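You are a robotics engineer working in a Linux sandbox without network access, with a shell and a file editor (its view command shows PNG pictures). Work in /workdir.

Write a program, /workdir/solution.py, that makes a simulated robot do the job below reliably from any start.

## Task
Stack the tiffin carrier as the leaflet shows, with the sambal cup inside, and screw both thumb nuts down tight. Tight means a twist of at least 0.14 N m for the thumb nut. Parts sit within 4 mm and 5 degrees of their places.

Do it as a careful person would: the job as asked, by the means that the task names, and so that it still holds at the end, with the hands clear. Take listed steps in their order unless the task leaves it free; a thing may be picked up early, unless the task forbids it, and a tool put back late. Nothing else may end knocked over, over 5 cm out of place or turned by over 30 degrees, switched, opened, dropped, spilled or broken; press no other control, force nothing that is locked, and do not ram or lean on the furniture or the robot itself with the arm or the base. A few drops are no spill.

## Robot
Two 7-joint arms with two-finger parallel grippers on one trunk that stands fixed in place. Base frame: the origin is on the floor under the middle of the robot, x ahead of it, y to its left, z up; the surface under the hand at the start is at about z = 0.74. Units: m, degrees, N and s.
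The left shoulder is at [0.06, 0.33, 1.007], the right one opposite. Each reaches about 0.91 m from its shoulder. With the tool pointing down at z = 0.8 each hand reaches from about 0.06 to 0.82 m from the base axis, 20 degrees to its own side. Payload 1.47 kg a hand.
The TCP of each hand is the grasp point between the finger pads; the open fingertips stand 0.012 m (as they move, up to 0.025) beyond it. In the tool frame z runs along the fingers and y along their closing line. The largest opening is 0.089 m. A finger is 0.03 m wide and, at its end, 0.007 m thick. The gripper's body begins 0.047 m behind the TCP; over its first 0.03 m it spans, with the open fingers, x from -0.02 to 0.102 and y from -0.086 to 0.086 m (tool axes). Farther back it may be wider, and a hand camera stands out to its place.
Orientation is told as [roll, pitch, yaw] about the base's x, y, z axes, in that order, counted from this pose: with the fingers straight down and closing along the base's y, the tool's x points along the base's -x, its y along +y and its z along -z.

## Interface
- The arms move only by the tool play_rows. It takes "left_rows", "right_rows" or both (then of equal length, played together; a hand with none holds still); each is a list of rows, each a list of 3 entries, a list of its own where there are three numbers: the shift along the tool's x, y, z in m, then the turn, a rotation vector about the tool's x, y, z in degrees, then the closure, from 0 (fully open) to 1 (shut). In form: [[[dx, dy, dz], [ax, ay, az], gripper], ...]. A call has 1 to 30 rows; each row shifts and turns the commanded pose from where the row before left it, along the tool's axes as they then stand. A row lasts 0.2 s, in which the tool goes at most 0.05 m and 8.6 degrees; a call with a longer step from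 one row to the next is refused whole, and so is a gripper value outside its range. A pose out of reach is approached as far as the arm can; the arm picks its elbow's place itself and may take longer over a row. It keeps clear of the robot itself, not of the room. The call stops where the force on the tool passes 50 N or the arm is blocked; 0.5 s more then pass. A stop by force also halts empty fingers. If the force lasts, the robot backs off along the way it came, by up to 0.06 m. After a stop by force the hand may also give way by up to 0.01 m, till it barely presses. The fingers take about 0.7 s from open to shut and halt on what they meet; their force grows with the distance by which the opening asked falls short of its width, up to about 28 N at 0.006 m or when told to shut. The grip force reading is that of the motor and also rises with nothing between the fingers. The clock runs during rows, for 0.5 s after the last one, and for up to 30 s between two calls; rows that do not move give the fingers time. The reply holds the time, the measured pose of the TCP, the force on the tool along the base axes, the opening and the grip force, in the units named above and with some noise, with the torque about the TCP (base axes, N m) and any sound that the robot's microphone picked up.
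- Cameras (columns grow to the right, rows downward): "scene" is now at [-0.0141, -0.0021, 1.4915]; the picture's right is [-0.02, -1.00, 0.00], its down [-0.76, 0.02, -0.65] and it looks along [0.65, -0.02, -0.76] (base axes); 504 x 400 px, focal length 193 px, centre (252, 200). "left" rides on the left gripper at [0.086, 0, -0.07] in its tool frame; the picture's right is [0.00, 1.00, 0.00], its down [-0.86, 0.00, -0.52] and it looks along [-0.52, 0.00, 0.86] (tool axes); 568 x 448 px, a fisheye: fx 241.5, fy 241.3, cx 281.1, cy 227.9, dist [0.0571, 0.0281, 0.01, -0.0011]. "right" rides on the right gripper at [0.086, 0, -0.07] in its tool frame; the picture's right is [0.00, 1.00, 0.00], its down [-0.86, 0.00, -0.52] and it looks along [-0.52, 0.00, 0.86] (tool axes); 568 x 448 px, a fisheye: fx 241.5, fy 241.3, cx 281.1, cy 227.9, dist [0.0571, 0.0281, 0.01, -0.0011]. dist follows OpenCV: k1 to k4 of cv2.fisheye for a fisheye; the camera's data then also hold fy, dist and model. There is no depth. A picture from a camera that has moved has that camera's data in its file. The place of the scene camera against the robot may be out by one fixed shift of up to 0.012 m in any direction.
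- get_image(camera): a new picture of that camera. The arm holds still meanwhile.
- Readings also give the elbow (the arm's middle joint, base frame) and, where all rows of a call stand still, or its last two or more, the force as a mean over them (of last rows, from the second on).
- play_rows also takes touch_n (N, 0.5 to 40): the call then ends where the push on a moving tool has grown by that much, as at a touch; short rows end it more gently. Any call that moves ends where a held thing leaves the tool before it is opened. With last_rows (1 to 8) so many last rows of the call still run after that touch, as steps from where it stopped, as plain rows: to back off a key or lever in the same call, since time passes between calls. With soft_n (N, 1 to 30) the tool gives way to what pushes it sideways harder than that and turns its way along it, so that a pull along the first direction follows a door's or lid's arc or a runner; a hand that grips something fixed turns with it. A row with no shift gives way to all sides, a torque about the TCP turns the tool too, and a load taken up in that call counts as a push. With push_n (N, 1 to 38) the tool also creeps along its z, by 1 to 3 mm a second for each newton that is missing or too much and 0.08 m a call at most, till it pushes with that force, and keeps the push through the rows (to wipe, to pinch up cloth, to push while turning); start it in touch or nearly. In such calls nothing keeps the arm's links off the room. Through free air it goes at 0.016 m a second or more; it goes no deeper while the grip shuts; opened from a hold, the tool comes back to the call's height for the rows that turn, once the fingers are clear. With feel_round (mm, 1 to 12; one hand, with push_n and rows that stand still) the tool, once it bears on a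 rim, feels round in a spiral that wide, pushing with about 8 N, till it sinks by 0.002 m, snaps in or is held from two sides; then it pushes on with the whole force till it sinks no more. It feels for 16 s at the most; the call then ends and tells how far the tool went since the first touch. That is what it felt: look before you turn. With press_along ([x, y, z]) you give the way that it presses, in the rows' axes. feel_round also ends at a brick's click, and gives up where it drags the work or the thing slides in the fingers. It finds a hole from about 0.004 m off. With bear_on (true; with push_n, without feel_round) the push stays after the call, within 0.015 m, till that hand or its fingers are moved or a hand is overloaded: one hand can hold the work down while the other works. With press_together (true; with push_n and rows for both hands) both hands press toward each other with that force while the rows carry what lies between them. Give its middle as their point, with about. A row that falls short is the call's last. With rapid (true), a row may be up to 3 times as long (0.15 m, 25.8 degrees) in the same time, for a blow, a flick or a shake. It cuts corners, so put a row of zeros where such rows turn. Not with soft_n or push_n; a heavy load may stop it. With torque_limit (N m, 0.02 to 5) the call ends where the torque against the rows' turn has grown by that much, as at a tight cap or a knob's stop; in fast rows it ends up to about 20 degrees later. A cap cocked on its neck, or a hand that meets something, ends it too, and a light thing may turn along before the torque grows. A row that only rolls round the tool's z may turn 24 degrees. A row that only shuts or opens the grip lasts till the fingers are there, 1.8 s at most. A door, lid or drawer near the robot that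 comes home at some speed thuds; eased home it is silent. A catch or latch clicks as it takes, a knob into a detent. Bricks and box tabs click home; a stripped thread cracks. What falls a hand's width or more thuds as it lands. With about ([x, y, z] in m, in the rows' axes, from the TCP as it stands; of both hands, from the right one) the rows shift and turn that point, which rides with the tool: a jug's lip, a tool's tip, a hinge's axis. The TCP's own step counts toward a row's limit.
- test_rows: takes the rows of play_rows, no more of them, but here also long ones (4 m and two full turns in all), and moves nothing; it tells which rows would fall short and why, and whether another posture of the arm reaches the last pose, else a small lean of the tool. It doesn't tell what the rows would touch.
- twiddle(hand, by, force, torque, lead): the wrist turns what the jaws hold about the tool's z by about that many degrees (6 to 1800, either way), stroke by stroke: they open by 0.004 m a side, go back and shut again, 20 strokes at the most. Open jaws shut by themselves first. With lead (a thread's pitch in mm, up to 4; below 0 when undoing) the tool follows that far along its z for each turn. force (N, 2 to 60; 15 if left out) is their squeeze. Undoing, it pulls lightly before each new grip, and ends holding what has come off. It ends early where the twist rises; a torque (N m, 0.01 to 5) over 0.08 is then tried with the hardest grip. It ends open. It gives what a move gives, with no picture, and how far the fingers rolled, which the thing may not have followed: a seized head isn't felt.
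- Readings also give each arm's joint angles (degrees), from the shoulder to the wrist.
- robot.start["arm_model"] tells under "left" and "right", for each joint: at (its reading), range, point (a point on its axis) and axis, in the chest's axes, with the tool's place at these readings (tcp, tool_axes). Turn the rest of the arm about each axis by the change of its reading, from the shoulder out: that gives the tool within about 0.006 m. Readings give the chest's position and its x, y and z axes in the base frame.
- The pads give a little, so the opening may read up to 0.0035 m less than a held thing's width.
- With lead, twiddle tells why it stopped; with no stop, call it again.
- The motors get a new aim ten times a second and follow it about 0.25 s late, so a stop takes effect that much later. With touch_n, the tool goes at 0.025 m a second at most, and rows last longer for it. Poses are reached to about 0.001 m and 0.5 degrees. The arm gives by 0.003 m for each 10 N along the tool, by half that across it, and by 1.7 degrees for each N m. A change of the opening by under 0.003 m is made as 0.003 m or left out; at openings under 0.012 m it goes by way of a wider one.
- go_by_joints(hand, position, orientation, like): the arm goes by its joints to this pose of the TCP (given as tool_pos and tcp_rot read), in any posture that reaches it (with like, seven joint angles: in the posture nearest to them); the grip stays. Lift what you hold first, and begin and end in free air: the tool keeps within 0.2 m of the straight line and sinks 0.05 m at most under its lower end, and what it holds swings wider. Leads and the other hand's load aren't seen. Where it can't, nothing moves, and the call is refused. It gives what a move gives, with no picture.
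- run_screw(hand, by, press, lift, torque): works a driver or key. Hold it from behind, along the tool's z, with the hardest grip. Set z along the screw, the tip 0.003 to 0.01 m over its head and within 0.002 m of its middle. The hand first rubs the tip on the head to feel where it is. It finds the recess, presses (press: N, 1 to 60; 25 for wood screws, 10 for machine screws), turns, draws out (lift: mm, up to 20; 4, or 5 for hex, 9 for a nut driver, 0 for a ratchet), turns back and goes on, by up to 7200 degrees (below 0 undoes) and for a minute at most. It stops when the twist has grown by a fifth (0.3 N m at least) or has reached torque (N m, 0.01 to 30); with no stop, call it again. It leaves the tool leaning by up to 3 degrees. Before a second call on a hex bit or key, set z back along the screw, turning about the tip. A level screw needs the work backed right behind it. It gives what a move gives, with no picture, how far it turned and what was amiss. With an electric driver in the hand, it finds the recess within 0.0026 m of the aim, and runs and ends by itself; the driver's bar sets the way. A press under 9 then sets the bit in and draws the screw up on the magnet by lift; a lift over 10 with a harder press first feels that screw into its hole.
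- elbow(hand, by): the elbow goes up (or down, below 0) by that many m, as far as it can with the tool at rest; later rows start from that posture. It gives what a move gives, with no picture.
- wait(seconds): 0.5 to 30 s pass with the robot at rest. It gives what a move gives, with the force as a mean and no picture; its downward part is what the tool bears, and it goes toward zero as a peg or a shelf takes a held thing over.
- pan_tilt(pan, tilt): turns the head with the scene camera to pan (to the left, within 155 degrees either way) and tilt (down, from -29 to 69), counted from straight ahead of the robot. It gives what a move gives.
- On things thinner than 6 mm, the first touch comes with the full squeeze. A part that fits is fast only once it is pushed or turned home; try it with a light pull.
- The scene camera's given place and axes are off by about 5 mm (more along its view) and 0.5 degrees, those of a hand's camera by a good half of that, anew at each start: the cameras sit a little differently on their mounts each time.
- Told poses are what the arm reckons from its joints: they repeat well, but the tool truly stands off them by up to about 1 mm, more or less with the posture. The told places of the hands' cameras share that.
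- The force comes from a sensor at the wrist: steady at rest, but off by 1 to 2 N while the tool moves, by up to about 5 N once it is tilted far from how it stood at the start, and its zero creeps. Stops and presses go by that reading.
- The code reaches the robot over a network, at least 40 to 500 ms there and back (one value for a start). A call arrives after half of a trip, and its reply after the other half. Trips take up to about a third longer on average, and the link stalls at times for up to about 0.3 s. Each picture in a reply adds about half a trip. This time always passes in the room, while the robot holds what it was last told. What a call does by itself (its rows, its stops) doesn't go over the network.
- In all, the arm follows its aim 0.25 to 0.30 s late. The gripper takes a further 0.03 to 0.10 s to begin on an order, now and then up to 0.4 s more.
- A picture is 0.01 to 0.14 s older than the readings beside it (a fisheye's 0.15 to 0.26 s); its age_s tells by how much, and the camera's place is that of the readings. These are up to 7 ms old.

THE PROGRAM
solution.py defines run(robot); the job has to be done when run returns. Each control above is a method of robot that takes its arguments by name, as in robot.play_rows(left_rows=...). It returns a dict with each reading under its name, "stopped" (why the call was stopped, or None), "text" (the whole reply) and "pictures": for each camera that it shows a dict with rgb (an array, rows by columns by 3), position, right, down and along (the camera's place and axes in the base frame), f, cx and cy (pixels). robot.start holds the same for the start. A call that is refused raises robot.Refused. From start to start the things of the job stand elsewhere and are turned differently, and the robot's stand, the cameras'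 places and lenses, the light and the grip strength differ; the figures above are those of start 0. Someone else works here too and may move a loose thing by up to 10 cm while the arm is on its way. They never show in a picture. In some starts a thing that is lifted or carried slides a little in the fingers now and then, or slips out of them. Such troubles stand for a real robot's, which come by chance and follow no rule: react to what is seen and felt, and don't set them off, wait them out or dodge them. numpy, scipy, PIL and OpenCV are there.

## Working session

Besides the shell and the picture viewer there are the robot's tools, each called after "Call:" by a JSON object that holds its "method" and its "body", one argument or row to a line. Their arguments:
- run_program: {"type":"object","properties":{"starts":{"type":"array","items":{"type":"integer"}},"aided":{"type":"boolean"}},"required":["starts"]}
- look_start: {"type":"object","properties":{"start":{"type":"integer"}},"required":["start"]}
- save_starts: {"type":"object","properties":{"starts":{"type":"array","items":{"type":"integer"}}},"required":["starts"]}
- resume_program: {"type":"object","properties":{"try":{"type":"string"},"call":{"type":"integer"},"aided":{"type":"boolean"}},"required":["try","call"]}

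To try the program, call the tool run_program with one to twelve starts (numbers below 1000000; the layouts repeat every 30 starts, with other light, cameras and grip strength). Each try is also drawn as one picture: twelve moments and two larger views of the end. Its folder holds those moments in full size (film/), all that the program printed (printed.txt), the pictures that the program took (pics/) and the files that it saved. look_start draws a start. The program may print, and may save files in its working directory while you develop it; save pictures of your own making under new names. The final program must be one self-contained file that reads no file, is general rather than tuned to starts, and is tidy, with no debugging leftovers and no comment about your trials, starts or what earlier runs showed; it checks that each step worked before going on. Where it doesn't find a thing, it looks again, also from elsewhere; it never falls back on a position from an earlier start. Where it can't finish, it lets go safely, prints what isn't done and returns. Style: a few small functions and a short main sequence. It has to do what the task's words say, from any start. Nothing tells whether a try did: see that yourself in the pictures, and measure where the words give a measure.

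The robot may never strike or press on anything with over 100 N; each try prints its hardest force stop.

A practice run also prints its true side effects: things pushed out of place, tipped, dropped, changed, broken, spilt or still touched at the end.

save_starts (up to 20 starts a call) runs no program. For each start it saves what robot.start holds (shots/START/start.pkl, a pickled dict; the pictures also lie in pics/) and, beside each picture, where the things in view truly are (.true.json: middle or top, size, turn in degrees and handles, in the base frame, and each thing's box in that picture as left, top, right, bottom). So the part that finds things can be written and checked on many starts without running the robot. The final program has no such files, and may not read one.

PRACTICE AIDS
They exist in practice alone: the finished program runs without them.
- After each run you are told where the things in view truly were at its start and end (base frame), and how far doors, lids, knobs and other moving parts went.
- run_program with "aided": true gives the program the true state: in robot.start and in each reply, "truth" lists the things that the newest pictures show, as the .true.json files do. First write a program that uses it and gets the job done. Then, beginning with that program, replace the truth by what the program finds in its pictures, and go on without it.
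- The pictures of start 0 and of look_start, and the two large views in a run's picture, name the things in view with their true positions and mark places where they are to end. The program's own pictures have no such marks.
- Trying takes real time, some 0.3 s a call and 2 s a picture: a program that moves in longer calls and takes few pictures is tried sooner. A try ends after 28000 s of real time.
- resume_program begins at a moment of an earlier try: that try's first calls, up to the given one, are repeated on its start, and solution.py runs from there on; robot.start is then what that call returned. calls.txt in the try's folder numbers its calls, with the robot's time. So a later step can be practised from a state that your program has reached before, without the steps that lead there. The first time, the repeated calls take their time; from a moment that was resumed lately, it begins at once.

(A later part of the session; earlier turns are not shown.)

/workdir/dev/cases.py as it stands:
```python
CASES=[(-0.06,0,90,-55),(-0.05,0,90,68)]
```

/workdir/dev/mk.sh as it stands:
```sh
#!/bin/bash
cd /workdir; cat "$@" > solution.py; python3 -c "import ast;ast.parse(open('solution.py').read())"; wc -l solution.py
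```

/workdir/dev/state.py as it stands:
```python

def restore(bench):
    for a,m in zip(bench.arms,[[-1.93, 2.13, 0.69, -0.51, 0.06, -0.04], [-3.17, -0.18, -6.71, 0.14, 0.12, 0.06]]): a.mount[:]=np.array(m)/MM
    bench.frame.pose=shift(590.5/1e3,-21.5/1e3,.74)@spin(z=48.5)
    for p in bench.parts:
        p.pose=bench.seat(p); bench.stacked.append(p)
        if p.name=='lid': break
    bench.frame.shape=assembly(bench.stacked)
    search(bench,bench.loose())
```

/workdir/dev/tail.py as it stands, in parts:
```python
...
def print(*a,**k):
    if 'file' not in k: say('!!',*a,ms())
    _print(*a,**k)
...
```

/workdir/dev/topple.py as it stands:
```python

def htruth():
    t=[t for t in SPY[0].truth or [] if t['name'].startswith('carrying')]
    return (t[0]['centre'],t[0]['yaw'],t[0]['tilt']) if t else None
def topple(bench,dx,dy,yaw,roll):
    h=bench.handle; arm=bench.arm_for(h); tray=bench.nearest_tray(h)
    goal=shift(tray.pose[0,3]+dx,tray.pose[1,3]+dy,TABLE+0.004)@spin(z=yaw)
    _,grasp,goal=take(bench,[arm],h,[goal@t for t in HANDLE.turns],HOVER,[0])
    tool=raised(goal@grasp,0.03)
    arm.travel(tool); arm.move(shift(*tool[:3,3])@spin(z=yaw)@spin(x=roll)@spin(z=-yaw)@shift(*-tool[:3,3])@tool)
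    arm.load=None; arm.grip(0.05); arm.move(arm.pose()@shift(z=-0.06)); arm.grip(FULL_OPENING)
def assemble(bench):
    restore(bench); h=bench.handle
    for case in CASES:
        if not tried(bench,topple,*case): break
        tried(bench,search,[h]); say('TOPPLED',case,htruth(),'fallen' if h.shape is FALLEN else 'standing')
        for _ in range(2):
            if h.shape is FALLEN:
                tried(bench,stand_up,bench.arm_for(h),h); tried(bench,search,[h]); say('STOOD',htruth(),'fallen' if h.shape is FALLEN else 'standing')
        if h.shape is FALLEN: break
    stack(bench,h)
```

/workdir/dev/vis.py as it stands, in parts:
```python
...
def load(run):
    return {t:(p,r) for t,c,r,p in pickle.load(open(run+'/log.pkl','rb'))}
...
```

```bash
cd /workdir && grep -v " found " runs/038_start243/dev.txt | head -80; grep -nE "^(5[0-9]|6[0-9]) " runs/038_start243/trace.txt | cut -c1-250
```

```text
#11  see handle 2take (601.7 -319.6 744.0 y86.3 t0.0) err(-0.3 0.4 0.0 y0.3) [0.78]
#15  see handle 3take (601.8 -319.8 744.0 y86.3 t0.0) err(-0.2 0.2 0.0 y0.3) [0.85]
#21  took handle right (0.0 -0.0 51.0 y180.0 t0.0) 0.0168
#37 TOPPLED (-0.06, 0, 90, -55) ([0.679, -0.348, 0.754], 87.0, 97) fallen
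#40  see handle 6take (653.5 -347.9 744.0 y-93.4 t0.0) err(-25.5 0.1 5.0 y-0.4) [0.66]
#44  see handle 7take (653.9 -344.0 744.0 y-92.7 t0.0) err(-25.1 4.0 5.0 y0.3) [0.73]
#50  took handle right (0.0 2.0 39.6 y180.0 t0.0) 0.004
#61  see handle 8take (697.2 -343.8 744.0 y0.3 t0.0) err(-0.8 -24.8 5.0 y0.3) [0.79]
#65  see handle 9take (698.9 -343.5 744.0 y0.8 t0.0) err(0.9 -24.5 5.0 y0.8) [0.68]
#71  took handle right (-0.0 29.7 19.0 y-90.0 t10.0) 0.0795
#86 STOOD ([0.697, -0.358, 0.769], 179.0, 0) standing
#89  see handle 12take (697.2 -357.5 744.0 y-0.9 t0.0) err(0.2 0.5 0.0 y0.1) [0.83]
#93  see handle 13take (696.9 -357.8 744.0 y-0.7 t0.0) err(-0.1 0.2 0.0 y0.3) [0.87]
#99  took handle right (0.0 -0.0 51.0 y180.0 t0.0) 0.0168
#114 TOPPLED (-0.05, 0, 90, 68) ([0.631, -0.346, 0.769], 91.0, 0) standing
#121  inspect 17insp right (590.8 -21.2 740.0 y48.6 t0.0) err(-0.2 0.8 0.0 y-0.4) [0.56, 0.35]
#124  see handle 18take (631.2 -345.4 744.0 y91.2 t0.0) err(0.2 0.6 0.0 y0.2) [0.84]
#128  see handle 19take (631.0 -344.8 744.0 y91.1 t0.0) err(0.0 1.2 0.0 y0.1) [0.81]
#133  took handle right (-0.0 0.0 51.0 y-0.0 t0.0) 0.0168
#136  inhand 20hand [-0.2 -0.3  0.3 -0.7  0.2 -0.3] err(0.4 1.0 0.7 y-0.2) [0.73]
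#141  inhand 21hand [-0.1  0.  -2.7  0.   0.   0.2] err(0.1 0.1 -2.3 y-0.1) [0.63]
#145  lower True [-0.5  0.1 -1.7  0.1  0.2 -0.2] [-0.7  0.1 -0.1]
#155  inspect 23insp right (590.7 -21.4 740.0 y48.6 t0.0) err(-0.3 0.6 0.0 y-0.4) [0.34, 0.59]
#155 seated handle [ 1.  -0.2  0.2 -0.1 -0.   0.1] [0.63] t 889.8
#156 !! Not done: put on the first thumb nut, put on the second thumb nut, tighten the first thumb nut, tighten the second thumb nut []
69:50 play_rows r n=1 {} t=641.3 p=[0.6561, -0.3444, 0.7831] r=[0.3, -0.1, 87.3] F=[-0.5, 0.2, -0.4] T=[0.01, -0.11, -0.01] o=0.004 g=22.0 J=[14.4, 38.9, -18.9, 95.7, 16.0, 48.3, 81.3] e=[0.2799, -0.291, 1.204] 
71:51 play_rows r n=7 {} t=643.8 p=[0.6544, -0.3436, 1.0253] r=[0.1, -0.1, 87.3] F=[-1.0, 0.1, -1.7] T=[-0.05, -0.13, -0.01] o=0.004 g=21.4 J=[14.9, 25.7, -22.3, 75.1, 9.7, 81.1, 85.7] e=[0.23, -0.3051, 1.2499] 
73:52 play_rows r n=12 {} t=647.2 p=[0.6961, -0.3434, 1.0252] r=[0.3, 0.1, 179.9] F=[-0.5, 0.4, -1.7] T=[-0.1, -0.09, -0.01] o=0.004 g=22.1 J=[2.9, 35.7, -6.9, 57.9, 3.7, 86.5, -2.8] e=[0.273, -0.326, 1.2149] 
75:53 play_rows r n=5 {} t=649.3 p=[0.6947, -0.3423, 0.8436] r=[-0.1, -0.1, -179.8] F=[-1.0, 0.3, -1.5] T=[-0.08, -0.15, -0.01] o=0.004 g=22.0 J=[4.8, 39.5, -8.1, 81.7, 6.1, 59.3, -4.8] e=[0.286, -0.3181, 1.2001] 
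77:54 play_rows r n=14 {'touch_n': 4} t=653.1 p=[0.6952, -0.3423, 0.783] r=[-0.1, -0.1, -179.8] F=[-1.8, 0.4, 1.1] T=[-0.09, 0.09, -0.01] o=0.004 g=22.0 J=[4.4, 44.6, -7.4, 83.6, 6.7, 52.3, -5.2] e=[0.3031, -0.3181, 1.1792] stopped in row 14 (right h
79:55 play_rows r n=1 {} t=654.7 p=[0.6952, -0.3423, 0.783] r=[-0.1, -0.1, -179.8] F=[-0.9, 0.1, -0.8] T=[-0.04, -0.14, -0.01] o=0.0301 g=0.1 J=[4.4, 44.6, -7.4, 83.6, 6.7, 52.3, -5.2] e=[0.3031, -0.3181, 1.1792] 
81:56 play_rows r n=3 {} t=656.3 p=[0.6949, -0.3423, 0.8428] r=[-0.1, -0.1, -179.8] F=[-0.8, 0.2, -1.1] T=[-0.05, -0.13, 0.0] o=0.0301 g=0.0 J=[4.6, 39.6, -7.8, 81.8, 5.9, 59.2, -4.7] e=[0.287, -0.3191, 1.2] 
83:57 play_rows r n=1 {} t=657.9 p=[0.695, -0.3422, 0.8427] r=[-0.1, -0.1, -179.8] F=[-0.8, 0.2, -1.0] T=[-0.05, -0.13, -0.01] o=0.0888 g=0.1 J=[4.6, 39.6, -7.8, 81.6, 5.9, 59.3, -4.7] e=[0.287, -0.3189, 1.199] 
85:58 play_rows r n=5 {} t=660.0 p=[0.6949, -0.3425, 1.0257] r=[-0.1, -0.1, -179.8] F=[-0.7, -0.1, -0.3] T=[0.0, -0.12, -0.01] o=0.0888 g=0.1 J=[3.3, 35.7, -7.9, 57.7, 4.7, 86.9, -3.5] e=[0.2728, -0.3249, 1.214] 
87:59 go_by_joints r n=0 {'hand': 'right', 'position': [0.6956550929780358, -0.3154216528788631, 1.025], 'orientation': [0.0, -10.000000000000014, -89.99999999999999], 'like': [25.0, 36.37824656813858, -19.83705044118559, 63.62175343186142, 0.0, 75.0
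88:60 wait r n=0 {'seconds': 0.5} t=664.4 p=[0.6953, -0.3154, 1.0249] r=[0.0, -10.1, -90.1] F=[-0.9, 0.2, -1.0] T=[-0.08, -0.15, 0.02] o=0.0888 g=0.0 J=[13.1, 36.8, -14.0, 57.3, -1.8, 87.0, -88.1] e=[0.2741, -0.293, 1.211] 
89:61 get_image {'camera': 'right'}
90:62 go_by_joints r n=0 {'hand': 'right', 'position': [0.6970467647512792, -0.3141514110902825, 1.025], 'orientation': [0.0, -10.000000000000002, -89.68704104771703], 'like': [25.0, 36.807358842591825, -19.733097392013693, 63.192641157408175, 0.0, 7
91:63 play_rows r n=6 {} t=669.3 p=[0.6976, -0.314, 0.8243] r=[0.2, -10.1, -89.7] F=[-0.8, 0.2, -0.4] T=[-0.07, -0.12, 0.02] o=0.0888 g=0.2 J=[13.1, 42.3, -11.6, 81.4, -2.7, 57.5, -84.5] e=[0.291, -0.287, 1.189] 
93:64 wait r n=0 {'seconds': 0.5} t=670.7 p=[0.6975, -0.314, 0.8229] r=[0.0, -10.1, -89.6] F=[-1.0, 0.1, -0.9] T=[-0.05, -0.15, 0.01] o=0.0888 g=0.1 J=[13.1, 42.4, -11.6, 81.3, -2.7, 57.5, -84.5] e=[0.292, -0.2869, 1.1888] 
94:65 get_image {'camera': 'right'}
95:66 play_rows r n=1 {} t=673.2 p=[0.6975, -0.314, 0.8229] r=[0.0, -10.1, -89.6] F=[-1.0, 0.1, -1.0] T=[-0.06, -0.15, 0.01] o=0.0888 g=0.1 J=[13.1, 42.4, -11.6, 81.3, -2.7, 57.5, -84.5] e=[0.292, -0.2869, 1.1888] 
97:67 play_rows r n=1 {} t=674.4 p=[0.6985, -0.3134, 0.8038] r=[0.2, -9.7, -89.2] F=[-0.8, 1.1, -0.6] T=[-0.15, -0.15, 0.03] o=0.0888 g=0.0 J=[12.6, 44.0, -11.1, 81.9, -2.5, 55.1, -84.8] e=[0.297, -0.2871, 1.1819] 
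99:68 wait r n=0 {'seconds': 0.5} t=675.9 p=[0.6978, -0.3138, 0.8024] r=[0.1, -9.7, -89.1] F=[-1.0, 0.1, -1.0] T=[-0.07, -0.16, 0.02] o=0.0888 g=0.1 J=[12.5, 44.0, -11.0, 82.1, -2.5, 54.9, -84.9] e=[0.297, -0.288, 1.1822] 
100:69 play_rows r n=1 {} t=677.1 p=[0.6994, -0.3137, 0.804] r=[0.1, -10.2, -89.7] F=[-0.9, 0.0, -1.0] T=[-0.05, -0.14, 0.03] o=0.0888 g=0.0 J=[12.8, 44.4, -11.3, 81.4, -2.7, 55.5, -84.2] e=[0.298, -0.2857, 1.181] 
```

View /workdir/runs/038_start243/film.png

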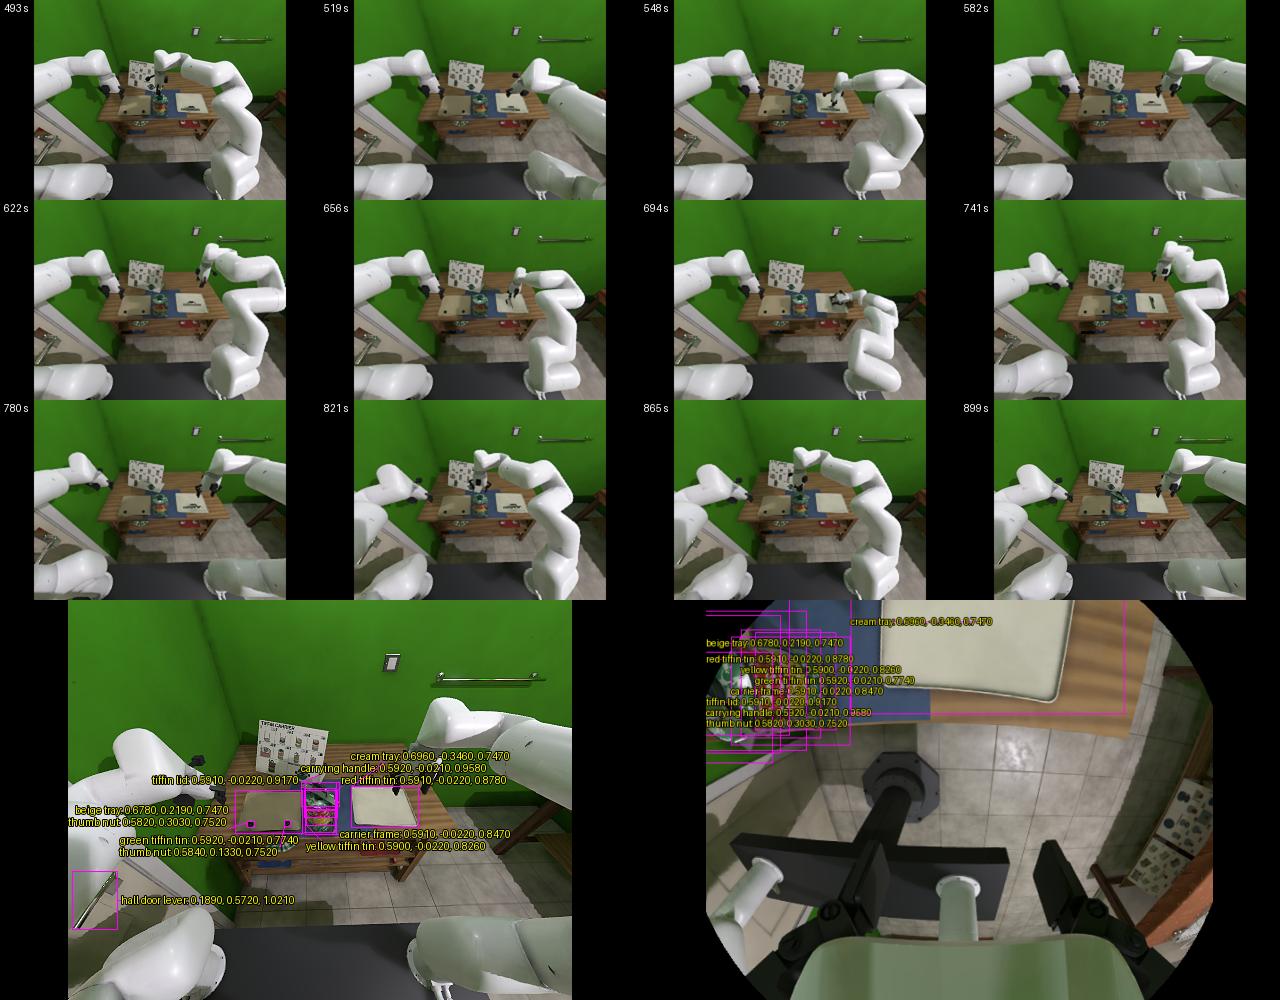

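```bash
cd /workdir && grep -nE "^(7[0-9]|8[0-1]) " runs/038_start243/trace.txt | cut -c1-330; cat runs/031_start1013/printed.txt 2>/dev/null | head; ls runs | tail -50
```

```text
102:70 play_rows r n=9 {'touch_n': 4} t=679.9 p=[0.6985, -0.3142, 0.7626] r=[-0.1, -10.2, -89.1] F=[-0.9, 0.1, -0.8] T=[-0.07, -0.14, 0.03] o=0.0888 g=0.1 J=[12.3, 48.1, -10.6, 82.1, -2.9, 51.2, -84.0] e=[0.309, -0.2859, 1.164] 
104:71 play_rows r n=1 {} t=681.9 p=[0.6985, -0.3141, 0.7631] r=[-0.1, -10.1, -89.1] F=[-0.8, 0.2, -0.8] T=[-0.06, -0.12, 0.02] o=0.0795 g=24.4 J=[12.3, 48.0, -10.6, 82.1, -2.9, 51.3, -84.0] e=[0.309, -0.286, 1.1648] 
106:72 play_rows r n=7 {} t=684.4 p=[0.6978, -0.3139, 1.0242] r=[-0.1, -10.1, -89.1] F=[-1.0, 0.4, -1.4] T=[-0.09, -0.16, 0.02] o=0.0795 g=23.9 J=[11.6, 37.3, -11.5, 56.3, -3.2, 87.4, -88.2] e=[0.276, -0.2961, 1.209] 
108:73 play_rows r n=11 {} t=687.7 p=[0.6965, -0.3613, 1.0249] r=[-0.5, 72.9, -90.0] F=[-1.0, 0.8, -0.7] T=[-0.08, -0.04, -0.14] o=0.0795 g=23.8 J=[-30.7, 56.6, 14.8, 47.8, 55.4, 104.4, -108.9] e=[0.3009, -0.4569, 1.126] 
110:74 play_rows r n=5 {} t=689.6 p=[0.6964, -0.3599, 0.8376] r=[1.2, 73.1, -89.2] F=[-0.2, 0.4, -0.3] T=[-0.1, 0.0, -0.05] o=0.0795 g=24.1 J=[-28.5, 69.7, 10.8, 51.9, 54.3, 96.3, -125.1] e=[0.322, -0.4611, 1.0599] 
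112:75 play_rows r n=15 {'touch_n': 4} t=693.5 p=[0.6973, -0.3591, 0.7779] r=[1.4, 73.2, -89.1] F=[-0.4, 0.7, 0.5] T=[-0.06, -0.13, -0.09] o=0.0795 g=24.1 J=[-27.9, 78.7, 11.2, 44.8, 53.0, 95.4, -126.9] e=[0.328, -0.4598, 1.014] stopped in row 15 (right hand): the force on the tool changed by as much as was asked; the commanded 
114:76 play_rows r n=1 {} t=694.9 p=[0.6963, -0.3593, 0.7778] r=[1.4, 73.2, -89.1] F=[-0.6, 0.7, 0.1] T=[-0.07, -0.02, -0.08] o=0.0888 g=0.2 J=[-28.0, 78.4, 11.2, 45.4, 53.0, 95.2, -127.1] e=[0.327, -0.4612, 1.015] 
116:77 play_rows r n=4 {} t=696.7 p=[0.6958, -0.3588, 0.8376] r=[1.3, 73.2, -89.2] F=[-0.7, 0.7, 0.1] T=[-0.07, -0.02, -0.1] o=0.0888 g=0.0 J=[-29.1, 69.4, 12.0, 52.7, 53.4, 95.6, -125.1] e=[0.321, -0.4629, 1.062] 
118:78 play_rows r n=1 {} t=698.0 p=[0.6959, -0.359, 0.8377] r=[1.4, 73.2, -89.1] F=[-0.6, 0.6, 0.1] T=[-0.07, -0.02, -0.1] o=0.0888 g=0.0 J=[-29.1, 69.5, 12.0, 52.5, 53.4, 95.6, -125.1] e=[0.321, -0.4629, 1.062] 
120:79 play_rows r n=5 {} t=700.0 p=[0.697, -0.3588, 1.0254] r=[1.1, 73.0, -89.4] F=[-0.7, 0.3, 0.5] T=[-0.12, -0.02, -0.11] o=0.0888 g=0.0 J=[-31.4, 54.8, 15.8, 51.2, 55.2, 102.4, -109.9] e=[0.2971, -0.4571, 1.135] 
122:80 go_by_joints r n=0 {'hand': 'right', 'position': [0.48, -0.3215, 1.0499999999999998], 'orientation': [0.0, 0.0, -178.8406008292854], 'like': [-2.696240761627223, -11.348120380813612, 3.85563993234184, 111.34812038081361, 0.0, 75.0, -0.0]} t=703.4 p=[0.4796, -0.3218, 1.0499] r=[-0.1, -0.1, -179.1] F=[-0.8, 0.3, -1.0] T=[-0
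123:81 go_by_joints l n=0 {'hand': 'left', 'position': [0.5666842318718378, 0.37388247365318594, 1.0528809631465563], 'orientation': [0.0, 21.999999999999993, -175.05012757715855], 'like': [-4.949872422841408, -11.984152726015509, 0.0, 111.98415272601551, 0.0, 75.0, 0.0]} t=705.1 p=[0.5665, 0.3741, 1.0525] r=[0.0, 21.5, -175.0] 
030_start246
030_start247
030_start248
030_start249
030_start250
030_start251
031_start252
031_start253
031_start254
031_start255
031_start256
031_start257
031_start258
031_start259
031_start260
031_start261
031_start262
031_start263
032_start262
033_start1000
033_start1001
033_start1002
033_start1003
033_start1004
033_start1005
033_start1006
033_start1007
033_start1008
033_start1009
033_start1010
033_start1011
034_start1012
034_start1013
034_start1014
034_start1015
034_start1016
034_start1017
034_start1018
034_start1019
034_start1020
034_start1021
034_start1022
034_start1023
035_start1014
036_start300
036_start303
036_start307
036_start311
037_start243
038_start243
```

```bash
cd /workdir && for r in runs/030_* runs/031_*; do echo $r $(grep -m1 "found handle" $r/dev.txt) $(grep -m2 "found tray" $r/dev.txt | awk '{print $4,$5}'); done; python3 - <<'E'
import json,glob
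for d in sorted(glob.glob('/workdir/shots/*'),key=lambda s:int(s.split('/')[-1]))[:30]:
    fs=glob.glob(d+'/pics/*scene.true.json')
    if not fs: continue
    T=json.load(open(fs[0])); T=T if isinstance(T,list) else T.get('things',T)
    o=[(t['name'],[round(x,2) for x in t.get('centre',[0,0,0])]) for t in T if not any(k in t['name'] for k in('tin','cup','lid','nut','frame'))]
    print(d.split('/')[-1],o)
E
```

```text
runs/030_start240 #16 found handle (509.5 -347.1 740.3 y94.7 t0.0) err(2.5 0.9 -3.7 y-0.3) (605.0 -359.4 (566.7 209.7
runs/030_start241 #16 found handle (500.2 -345.3 741.9 y93.7 t0.0) err(-2.8 -2.3 -2.1 y-0.3) (573.1 212.6 (599.0 -356.0
runs/030_start242 #15 found handle (598.8 -235.8 741.9 y93.1 t0.0) err(0.8 -1.8 -2.1 y0.1) (693.9 -250.4 (679.5 309.4
runs/030_start243 #16 found handle (600.7 -321.2 738.7 y86.8 t0.0) err(-1.3 -1.2 -5.3 y0.8) (693.9 -347.5 (684.1 216.3
runs/030_start244 #16 found handle (535.2 -318.6 740.9 y85.2 t0.0) err(1.2 4.4 -3.1 y0.2) (627.7 -348.1 (621.1 216.0
runs/030_start245 #16 found handle (561.7 -298.8 741.6 y97.5 t0.0) err(2.7 -3.8 -2.4 y0.5) (659.0 -304.7 (621.6 271.9
runs/030_start246 #16 found handle (586.9 -375.2 739.8 y89.8 t0.0) err(1.9 4.8 -4.2 y-0.2) (681.4 171.1 (680.8 -394.7
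runs/030_start247 #16 found handle (533.5 -274.7 739.7 y86.9 t0.0) err(-0.5 1.3 -4.3 y-0.1) (627.3 -299.9 (630.4 271.1
runs/030_start248 #22 found handle (605.2 -174.8 743.9 y90.0 t0.0) err(5.2 5.2 -0.1 y0.0) (700.2 -196.6 (680.8 373.6
runs/030_start249 #16 found handle (583.5 -279.5 738.6 y90.1 t0.0) err(-1.5 0.5 -5.4 y0.1) (678.3 -299.4 (676.2 278.0
runs/030_start250 #16 found handle (551.2 -214.4 743.1 y84.7 t0.0) err(2.2 4.6 -0.9 y-0.3) (644.4 -242.6 (615.4 310.5
runs/030_start251 #22 found handle (581.3 -242.9 745.4 y94.5 t0.0) err(1.3 4.1 1.4 y-0.5) (678.2 -256.5 (670.6 313.4
runs/031_start252 #16 found handle (531.3 -372.6 740.1 y101.4 t0.0) err(2.3 2.4 -3.9 y0.4) (633.6 -350.0 (630.6 222.1
runs/031_start253 #15 found handle (588.4 -266.0 741.1 y86.5 t0.0) err(-1.6 2.0 -2.9 y-0.5) (681.9 -291.9 (681.6 262.3
runs/031_start254 #16 found handle (611.9 -340.5 743.8 y91.9 t0.0) err(2.9 -1.5 -0.2 y-0.1) (706.5 -356.4 (681.9 219.0
runs/031_start255 #16 found handle (550.5 -324.7 742.0 y89.2 t0.0) err(-2.5 0.3 -2.0 y0.2) (646.1 -344.2 (628.9 210.4
runs/031_start256 #15 found handle (541.5 -184.6 741.1 y90.3 t0.0) err(6.5 -4.6 -2.9 y0.3) (635.3 -204.7 (625.4 374.0
runs/031_start257 #16 found handle (604.8 -272.2 741.4 y88.3 t0.0) err(0.8 0.8 -2.6 y-0.7) (670.7 270.7 (698.6 -294.5
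runs/031_start258 #15 found handle (533.4 -181.7 741.2 y89.6 t0.0) err(-1.6 -1.7 -2.8 y-0.4) (629.1 -199.9 (631.1 362.3
runs/031_start259 #16 found handle (488.2 -233.2 743.0 y89.9 t0.0) err(3.2 -3.2 -1.0 y-0.1) (583.6 -252.9 (578.3 307.8
runs/031_start260 #15 found handle (532.6 -186.3 741.2 y90.6 t0.0) err(-2.4 -0.3 -2.8 y-0.4) (629.8 -203.3 (637.9 371.7
runs/031_start261 #16 found handle (637.7 -282.0 742.7 y90.1 t0.0) err(2.7 -2.0 -1.3 y0.1) (724.6 276.2 (731.6 -301.5
runs/031_start262 #16 found handle (541.7 -231.6 744.8 y89.4 t0.0) err(-0.3 0.4 0.8 y-0.6) (636.4 -252.3 (635.0 316.6
runs/031_start263 #16 found handle (566.6 -238.3 744.3 y92.2 t0.0) err(1.6 -2.3 0.3 y0.2) (661.9 -254.9 (634.0 301.9
0 [('carrying handle', [0.51, -0.35, 0.77]), ('beige tray', [0.56, 0.21, 0.75]), ('cream tray', [0.6, -0.36, 0.75])]
1 [('carrying handle', [0.5, -0.34, 0.77]), ('beige tray', [0.57, 0.21, 0.75]), ('cream tray', [0.6, -0.35, 0.75])]
2 [('carrying handle', [0.6, -0.23, 0.77]), ('beige tray', [0.68, 0.31, 0.75]), ('cream tray', [0.69, -0.25, 0.75])]
3 [('carrying handle', [0.6, -0.32, 0.77]), ('beige tray', [0.68, 0.22, 0.75]), ('cream tray', [0.7, -0.35, 0.75])]
4 [('carrying handle', [0.53, -0.32, 0.77]), ('beige tray', [0.62, 0.22, 0.75]), ('cream tray', [0.63, -0.35, 0.75])]
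5 [('carrying handle', [0.56, -0.29, 0.77]), ('beige tray', [0.62, 0.27, 0.75])]
6 [('carrying handle', [0.58, -0.38, 0.77])]
7 [('carrying handle', [0.53, -0.28, 0.77]), ('cream tray', [0.63, -0.3, 0.75]), ('beige tray', [0.63, 0.27, 0.75])]
8 [('carrying handle', [0.6, -0.18, 0.77]), ('hall door lever', [0.19, 0.72, 1.02]), ('hall door', [-0.1, 0.72, 1.0])]
9 [('carrying handle', [0.58, -0.28, 0.77]), ('beige tray', [0.67, 0.27, 0.75]), ('hall door lever', [0.19, 0.62, 1.02])]
10 [('carrying handle', [0.55, -0.22, 0.77]), ('beige tray', [0.62, 0.31, 0.75]), ('cream tray', [0.64, -0.25, 0.75])]
11 [('carrying handle', [0.58, -0.25, 0.77]), ('beige tray', [0.67, 0.32, 0.75])]
12 [('carrying handle', [0.53, -0.38, 0.77]), ('beige tray', [0.63, 0.22, 0.75])]
13 [('carrying handle', [0.59, -0.27, 0.77]), ('cream tray', [0.68, -0.29, 0.75]), ('beige tray', [0.68, 0.26, 0.75])]
14 [('carrying handle', [0.61, -0.34, 0.77]), ('beige tray', [0.68, 0.22, 0.75])]
15 [('carrying handle', [0.55, -0.33, 0.77]), ('beige tray', [0.63, 0.21, 0.75]), ('cream tray', [0.65, -0.35, 0.75])]
16 [('carrying handle', [0.54, -0.18, 0.77]), ('cream tray', [0.63, -0.2, 0.75]), ('beige tray', [0.63, 0.37, 0.75])]
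17 [('carrying handle', [0.6, -0.27, 0.77]), ('beige tray', [0.67, 0.27, 0.75]), ('hall door lever', [0.19, 0.62, 1.02])]
18 [('carrying handle', [0.54, -0.18, 0.77]), ('beige tray', [0.63, 0.36, 0.75])]
19 [('carrying handle', [0.48, -0.23, 0.77]), ('beige tray', [0.57, 0.31, 0.75]), ('cream tray', [0.58, -0.25, 0.75])]
20 [('carrying handle', [0.54, -0.19, 0.77]), ('cream tray', [0.63, -0.2, 0.75])]
21 [('carrying handle', [0.64, -0.28, 0.77])]
22 [('carrying handle', [0.54, -0.23, 0.77]), ('beige tray', [0.63, 0.31, 0.75])]
23 [('carrying handle', [0.56, -0.24, 0.77]), ('beige tray', [0.63, 0.31, 0.75])]
24 [('carrying handle', [0.55, -0.24, 0.77]), ('beige tray', [0.63, 0.37, 0.75]), ('cream tray', [0.64, -0.2, 0.75])]
25 [('carrying handle', [0.54, -0.28, 0.77]), ('cream tray', [0.63, -0.3, 0.75]), ('beige tray', [0.64, 0.27, 0.75])]
26 [('carrying handle', [0.54, -0.35, 0.77]), ('beige tray', [0.64, 0.22, 0.75]), ('cream tray', [0.64, -0.36, 0.75])]
27 [('carrying handle', [0.49, -0.28, 0.77]), ('cream tray', [0.58, -0.3, 0.75]), ('beige tray', [0.59, 0.26, 0.75])]
28 [('carrying handle', [0.5, -0.39, 0.77]), ('beige tray', [0.58, 0.17, 0.75]), ('cream tray', [0.59, -0.41, 0.75]), ('tiffin leaflet', [0.85, 0.14, 0.87])]
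29 [('carrying handle', [0.54, -0.28, 0.77]), ('beige tray', [0.61, 0.27, 0.75])]
```

```bash
cd /workdir && echo "CASES=[(-0.15,0,90,-55),(-0.03,0.0,0,-60),(-0.03,0.0,0,60),(-0.11,0,130,-58),(-0.08,0,90,80)]" > dev/cases.py && dev/mk.sh src/*.py dev/harness.py dev/state.py dev/cases.py dev/topple.py dev/tail.py
```

```text
1225 solution.py
```

Call:
{"method": "resume_program", "body": {
  "try": "030_start243",
  "call": 256,
  "aided": true
}}

```text
start 243: the program ran to its end; ended at 1274 s after 309 calls; force stops 0; side effects: none; picture: runs/039_start243/film.png
truly, at the start (base frame, m): carrier frame middle [0.649, -0.058, 0.847], turned 133.0 degrees; green tiffin tin middle [0.722, -0.415, 0.773], turned -4.0 degrees; yellow tiffin tin middle [0.712, 0.295, 0.773], turned 1.0 degrees; red tiffin tin middle [0.714, 0.145, 0.773], turned 1.0 degrees; sambal cup middle [0.593, 0.218, 0.761], turned -179.0 degrees; tiffin lid middle [0.755, -0.274, 0.76], turned 176.0 degrees; carrying handle middle [0.602, -0.32, 0.769], turned -94.0 degrees; thumb nut middle [0.582, 0.303, 0.752], turned -179.0 degrees; thumb nut middle [0.584, 0.133, 0.752], turned -179.0 degrees; beige tray middle [0.678, 0.219, 0.747], turned -89.0 degrees; hall door lever middle [0.189, 0.572, 1.021], turned to -0.0 degrees (shut 0.0, open 40.0)
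truly, at the end (base frame, m): carrier frame middle [0.591, -0.022, 0.847], turned 49.0 degrees; green tiffin tin middle [0.592, -0.021, 0.774], turned 49.0 degrees; yellow tiffin tin middle [0.59, -0.022, 0.826], turned 48.0 degrees; red tiffin tin middle [0.591, -0.022, 0.878], turned 48.0 degrees; tiffin lid middle [0.591, -0.022, 0.917], turned -168.0 degrees; carrying handle middle [0.592, -0.021, 0.958], turned 49.0 degrees; thumb nut middle [0.582, 0.303, 0.752], turned -179.0 degrees; thumb nut middle [0.584, 0.133, 0.752], turned -179.0 degrees; hall door lever middle [0.189, 0.572, 1.021], turned to -0.0 degrees (shut 0.0, open 40.0); cream tray middle [0.696, -0.346, 0.747], turned -94.0 degrees; beige tray middle [0.678, 0.219, 0.747], turned -89.0 degrees
truly, parts that move: hall door lever turns from 0 (shut) to 40 (open) degrees: -0 at the start, -0 to -0 on the way, -0 at the end
Trouble: the handle is not where it was seen
Trouble: the handle does not sit in its place
Not done: put on the first thumb nut, put on the second thumb nut, tighten the first thumb nut, tighten the second thumb nut
```

```bash
cd /workdir && grep -vE " found (frame|tray|first|second)" runs/039_start243/dev.txt | head -80
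```

```text
#8  found handle (602.8 -319.6 742.6 y86.6 t0.0) err(0.8 0.4 -1.4 y0.6)
#11  see handle 2take (601.4 -319.4 744.0 y86.3 t0.0) err(-0.6 0.6 0.0 y0.3) [0.8]
#15  see handle 3take (601.8 -319.7 744.0 y86.4 t0.0) err(-0.2 0.3 0.0 y0.4) [0.86]
#21  took handle right (0.0 -0.0 51.0 y180.0 t0.0) 0.0168
#37  found handle (577.6 -353.5 742.7 y-88.0 t0.0) err(-25.4 -1.5 3.7 y0.0)
#37 TOPPLED (-0.15, 0, 90, -55) ([0.603, -0.352, 0.754], 92.0, 97) fallen
#40  see handle 6take (578.0 -354.1 744.0 y-88.0 t0.0) err(-25.0 -2.1 5.0 y0.0) [0.71]
#44  see handle 7take (577.1 -350.6 744.0 y-86.5 t0.0) err(-25.9 1.4 5.0 y1.5) [0.67]
#49  took handle right (0.0 2.0 39.6 y180.0 t0.0) 0.004
#60  see handle 8take (697.7 -343.6 744.0 y0.3 t0.0) err(-0.3 -24.6 5.0 y0.3) [0.71]
#64  see handle 9take (698.6 -343.5 744.0 y0.7 t0.0) err(0.6 -24.5 5.0 y0.7) [0.6]
#70  took handle right (-0.0 29.7 19.0 y-90.0 t10.0) 0.0795
#85  found handle (697.7 -358.3 742.5 y0.0 t0.0) err(0.7 0.7 -1.5 y0.0)
#85 STOOD ([0.697, -0.359, 0.769], -180.0, 0) standing
#88  see handle 12take (696.8 -358.4 744.0 y0.1 t0.0) err(-0.2 0.6 0.0 y0.1) [0.84]
#92  see handle 13take (696.5 -358.6 744.0 y0.1 t0.0) err(-0.5 0.4 0.0 y0.1) [0.89]
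#98  took handle right (0.0 -0.0 51.0 y180.0 t0.0) 0.0168
#113  found handle (669.5 -347.4 741.8 y-175.1 t0.0) err(-1.5 25.6 2.8 y-0.1)
#113 TOPPLED (-0.03, 0.0, 0, -60) ([0.671, -0.373, 0.754], -175.0, 97) fallen
#116  see handle 16take (667.6 -347.7 744.0 y-173.4 t0.0) err(-3.4 25.3 5.0 y1.6) [0.71]
#120  see handle 17take (664.9 -348.0 744.0 y-173.6 t0.0) err(-6.1 25.0 5.0 y1.4) [0.59]
#126  took handle right (-0.0 2.0 39.6 y-0.0 t0.0) 0.004
#137  see handle 18take (690.1 -346.9 744.0 y35.3 t0.0) err(13.1 -19.9 5.0 y0.3) [0.75]
#141  see handle 19take (691.5 -346.0 744.0 y35.7 t0.0) err(14.5 -19.0 5.0 y0.7) [0.58]
#147  took handle right (-0.0 29.7 19.0 y-90.0 t10.0) 0.0795
#162  found handle (696.8 -362.1 743.3 y5.0 t0.0) err(0.8 0.9 -0.7 y-0.0)
#162 STOOD ([0.696, -0.363, 0.769], 5.0, 0) standing
#165  see handle 22take (696.1 -362.3 744.0 y5.2 t0.0) err(0.1 0.7 0.0 y0.2) [0.82]
#169  see handle 23take (695.7 -362.1 744.0 y5.2 t0.0) err(-0.3 0.9 0.0 y0.2) [0.89]
#174  took handle right (0.0 -0.0 51.0 y180.0 t0.0) 0.0168
#190  found handle (667.9 -322.1 743.1 y1.3 t0.0) err(-0.1 -0.1 -0.9 y0.3)
#190 TOPPLED (-0.03, 0.0, 0, 60) ([0.668, -0.322, 0.769], 1.0, 0) standing
#193  see handle 26take (667.3 -322.0 744.0 y0.9 t0.0) err(-0.7 0.0 0.0 y-0.1) [0.81]
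#197  see handle 27take (667.2 -322.0 744.0 y1.0 t0.0) err(-0.8 -0.0 0.0 y0.0) [0.86]
#203  took handle right (0.0 -0.0 51.0 y180.0 t0.0) 0.0168
#219  found handle (597.2 -335.8 741.0 y133.6 t0.0) err(-1.8 -1.8 -3.0 y2.6)
#219 TOPPLED (-0.11, 0, 130, -58) ([0.599, -0.334, 0.776], -49.0, 5) standing
#222  see handle 30take (598.2 -331.4 744.0 y129.4 t0.0) err(-0.8 2.6 0.0 y-1.6) [0.58]
#226  see handle 31take (598.6 -331.3 744.0 y129.1 t0.0) err(-0.4 2.7 0.0 y-1.9) [0.58]
#231  took handle right (-0.0 0.0 51.0 y-0.0 t0.0) 0.0163
#246  found handle (610.0 -348.7 743.0 y89.9 t0.0) err(-0.0 0.3 -1.0 y-0.1)
#246 TOPPLED (-0.08, 0, 90, 80) ([0.61, -0.349, 0.769], -90.0, 0) standing
#253  inspect 35insp right (590.6 -21.6 740.0 y48.5 t0.0) err(-0.4 0.4 0.0 y-0.5) [0.57, 0.36]
#256  see handle 36take (610.2 -349.9 744.0 y90.1 t0.0) err(0.2 -0.9 0.0 y0.1) [0.83]
#260 !! Trouble: the handle is not where it was seen [-0.03]
#268  inspect 39insp right (590.6 -21.4 740.0 y48.7 t0.0) err(-0.4 0.6 0.0 y-0.3) [0.56, 0.36]
#268 !! Trouble: the handle does not sit in its place [-0.08]
#275  found handle (703.9 -314.6 743.9 y101.3 t0.0) err(-0.1 0.4 -0.1 y-0.7)
#278  see handle 42take (704.1 -314.8 744.0 y101.6 t0.0) err(0.1 0.2 0.0 y-0.4) [0.86]
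#282  see handle 43take (703.9 -313.9 744.0 y101.6 t0.0) err(-0.1 1.1 0.0 y-0.4) [0.89]
#287  took handle right (-0.0 0.0 51.0 y-0.0 t0.0) 0.0168
#290  inhand 44hand [ 0.2  0.2 -1.1 -0.8  0.3  0.1] err(0.7 0.8 -0.6 y-0.3) [0.74]
#295  inhand 45hand [-0.1  0.1 -1.2  0.  -0.1  0.3] err(0.2 -0.4 -1.5 y-0.2) [0.65]
#298  lower True [-0.5  0.5 -1.8 -0.1  0.2  0.2] [-0.3 -0.7 -0.7]
#308  inspect 47insp right (590.8 -21.5 740.0 y48.4 t0.0) err(-0.2 0.5 0.0 y-0.6) [0.32, 0.59]
#308 seated handle [ 0.6 -0.1 -0.4 -0.   0.2  0.2] [0.63] t 1264.6
#309 !! Not done: put on the first thumb nut, put on the second thumb nut, tighten the first thumb nut, tighten the second thumb nut []
```

```bash
cd /workdir && dev/mk.sh src/*.py dev/harness.py dev/tail.py
```

```text
1194 solution.py
```

Call:
{"method": "run_program", "body": {
  "starts": [1013,1014,1002,1023],
  "aided": true
}}

```text
start 1013: the program ran to its end; ended at 1243 s after 477 calls; force stops 0; side effects: none; picture: runs/040_start1013/film.png
truly, at the start (base frame, m): carrier frame middle [0.673, 0.013, 0.847], turned 176.0 degrees; green tiffin tin middle [0.693, -0.319, 0.773], turned 2.0 degrees; yellow tiffin tin middle [0.664, 0.383, 0.773], turned 4.0 degrees; red tiffin tin middle [0.673, 0.233, 0.773], turned 4.0 degrees; sambal cup middle [0.549, 0.3, 0.761], turned -176.0 degrees; tiffin lid middle [0.713, -0.175, 0.76], turned -178.0 degrees; carrying handle middle [0.565, -0.236, 0.769], turned -88.0 degrees; thumb nut middle [0.533, 0.384, 0.752], turned -176.0 degrees; thumb nut middle [0.544, 0.215, 0.752], turned -176.0 degrees; beige tray middle [0.634, 0.306, 0.747], turned -86.0 degrees; cream tray middle [0.661, -0.252, 0.747], turned -88.0 degrees
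truly, at the end (base frame, m): carrier frame middle [0.569, 0.08, 0.847], turned -177.0 degrees; green tiffin tin middle [0.57, 0.081, 0.774], turned 3.0 degrees; yellow tiffin tin middle [0.571, 0.08, 0.826], turned 3.0 degrees; red tiffin tin middle [0.57, 0.08, 0.878], turned 3.0 degrees; tiffin lid middle [0.57, 0.08, 0.917], turned -151.0 degrees; carrying handle middle [0.57, 0.08, 0.958], turned -177.0 degrees; thumb nut middle [0.492, 0.076, 0.946], turned 140.0 degrees; thumb nut middle [0.647, 0.084, 0.946], turned 63.0 degrees; beige tray middle [0.634, 0.306, 0.747], turned -86.0 degrees; cream tray middle [0.661, -0.252, 0.747], turned -88.0 degrees
truly, parts that move: hall door lever turns from 0 (shut) to 40 (open) degrees: -0 at the start, -0 to -0 on the way, -0 at the end
Trouble: stopped in row 1 (right hand): the held thing left the tool; the commanded pose is now the measured one
Trouble: the handle does not sit in its place
The carrier is stacked and both thumb nuts are tight.

start 1014: the program ran to its end; ended at 1379 s after 488 calls; force stops 0; side effects: none; picture: runs/040_start1014/film.png
truly, at the start (base frame, m): carrier frame middle [0.634, 0.068, 0.847], turned 98.0 degrees; green tiffin tin middle [0.672, -0.272, 0.773], turned 0.0 degrees; yellow tiffin tin middle [0.665, 0.445, 0.773], turned 0.0 degrees; red tiffin tin middle [0.665, 0.295, 0.773], turned 0.0 degrees; sambal cup middle [0.545, 0.37, 0.761], turned 180.0 degrees; tiffin lid middle [0.697, -0.129, 0.76], turned -180.0 degrees; carrying handle middle [0.553, -0.243, 0.769], turned 87.0 degrees; thumb nut middle [0.579, 0.539, 0.748], turned 39.0 degrees; thumb nut middle [0.533, 0.243, 0.752], turned -98.0 degrees; cream tray middle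 [0.642, -0.204, 0.747], turned -90.0 degrees; beige tray middle [0.63, 0.37, 0.747], turned -90.0 degrees
truly, at the end (base frame, m): carrier frame middle [0.571, 0.065, 0.847], turned 99.0 degrees; green tiffin tin middle [0.571, 0.066, 0.774], turned 99.0 degrees; yellow tiffin tin middle [0.571, 0.064, 0.826], turned -81.0 degrees; red tiffin tin middle [0.571, 0.064, 0.878], turned -81.0 degrees; tiffin lid middle [0.572, 0.064, 0.917], turned 178.0 degrees; carrying handle middle [0.572, 0.064, 0.958], turned 99.0 degrees; thumb nut middle [0.559, 0.142, 0.946], turned -135.0 degrees; thumb nut middle [0.584, -0.012, 0.946], turned 113.0 degrees; beige tray middle [0.63, 0.37, 0.747], turned -90.0 degrees; cream tray middle [0.642, -0.204, 0.747], turned -90.0 degrees
truly, parts that move: hall door lever turns from 0 (shut) to 40 (open) degrees: -0 at the start, -0 to -0 on the way, -0 at the end
Trouble: stopped in row 6 (right hand): the held thing left the tool; the commanded pose is now the measured one
Trouble: the lid does not sit in its place
The carrier is stacked and both thumb nuts are tight.

start 1002: the program ran to its end; ended at 1050 s after 447 calls; force stops 0; side effects: none; picture: runs/040_start1002/film.png
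truly, at the start (base frame, m): carrier frame middle [0.612, -0.063, 0.847], turned 57.0 degrees; green tiffin tin middle [0.663, -0.421, 0.773], turned 1.0 degrees; yellow tiffin tin middle [0.665, 0.295, 0.773], turned 0.0 degrees; red tiffin tin middle [0.665, 0.145, 0.773], turned 0.0 degrees; sambal cup middle [0.545, 0.22, 0.761], turned 180.0 degrees; tiffin lid middle [0.685, -0.277, 0.76], turned -179.0 degrees; carrying handle middle [0.529, -0.375, 0.769], turned 101.0 degrees; thumb nut middle [0.492, 0.389, 0.748], turned -70.0 degrees; thumb nut middle [0.516, 0.087, 0.752], turned -19.0 degrees; beige tray middle [0.63, 0.22, 0.747], turned -90.0 degrees; cream tray middle [0.631, -0.353, 0.747], turned -89.0 degrees
truly, at the end (base frame, m): carrier frame middle [0.58, -0.035, 0.847], turned 56.0 degrees; green tiffin tin middle [0.58, -0.036, 0.774], turned 57.0 degrees; yellow tiffin tin middle [0.581, -0.036, 0.826], turned 56.0 degrees; red tiffin tin middle [0.58, -0.036, 0.878], turned 56.0 degrees; tiffin lid middle [0.58, -0.036, 0.917], turned -154.0 degrees; carrying handle middle [0.58, -0.035, 0.958], turned -124.0 degrees; thumb nut middle [0.623, 0.03, 0.946], turned 15.0 degrees; thumb nut middle [0.536, -0.1, 0.946], turned 160.0 degrees; cream tray middle [0.631, -0.353, 0.747], turned -89.0 degrees; beige tray middle [0.63, 0.22, 0.747], turned -90.0 degrees
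truly, parts that move: hall door lever turns from 0 (shut) to 40 (open) degrees: -0 at the start, -0 to -0 on the way, -0 at the end
The carrier is stacked and both thumb nuts are tight.

start 1023: the program ran to its end; ended at 1060 s after 445 calls; force stops 0; side effects: none; picture: runs/040_start1023/film.png
truly, at the start (base frame, m): carrier frame middle [0.649, -0.058, 0.847], turned 133.0 degrees; green tiffin tin middle [0.722, -0.415, 0.773], turned -4.0 degrees; yellow tiffin tin middle [0.712, 0.295, 0.773], turned 1.0 degrees; red tiffin tin middle [0.714, 0.145, 0.773], turned 1.0 degrees; sambal cup middle [0.593, 0.218, 0.761], turned -179.0 degrees; tiffin lid middle [0.755, -0.274, 0.76], turned 176.0 degrees; carrying handle middle [0.602, -0.32, 0.769], turned -94.0 degrees; thumb nut middle [0.582, 0.303, 0.752], turned -179.0 degrees; thumb nut middle [0.584, 0.133, 0.752], turned -179.0 degrees; beige tray middle [0.678, 0.219, 0.747], turned -89.0 degrees
truly, at the end (base frame, m): carrier frame middle [0.593, -0.022, 0.847], turned 52.0 degrees; green tiffin tin middle [0.594, -0.022, 0.774], turned 52.0 degrees; yellow tiffin tin middle [0.594, -0.021, 0.826], turned 52.0 degrees; red tiffin tin middle [0.594, -0.022, 0.878], turned 52.0 degrees; tiffin lid middle [0.594, -0.022, 0.917], turned -158.0 degrees; carrying handle middle [0.594, -0.022, 0.958], turned -128.0 degrees; thumb nut middle [0.641, 0.039, 0.946], turned -156.0 degrees; thumb nut middle [0.545, -0.084, 0.946], turned -6.0 degrees; beige tray middle [0.678, 0.219, 0.747], turned -89.0 degrees; cream tray middle [0.696, -0.346, 0.747], turned -94.0 degrees
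truly, parts that move: hall door lever turns from 0 (shut) to 40 (open) degrees: -0 at the start, -0 to -0 on the way, -0 at the end
The carrier is stacked and both thumb nuts are tight.
```

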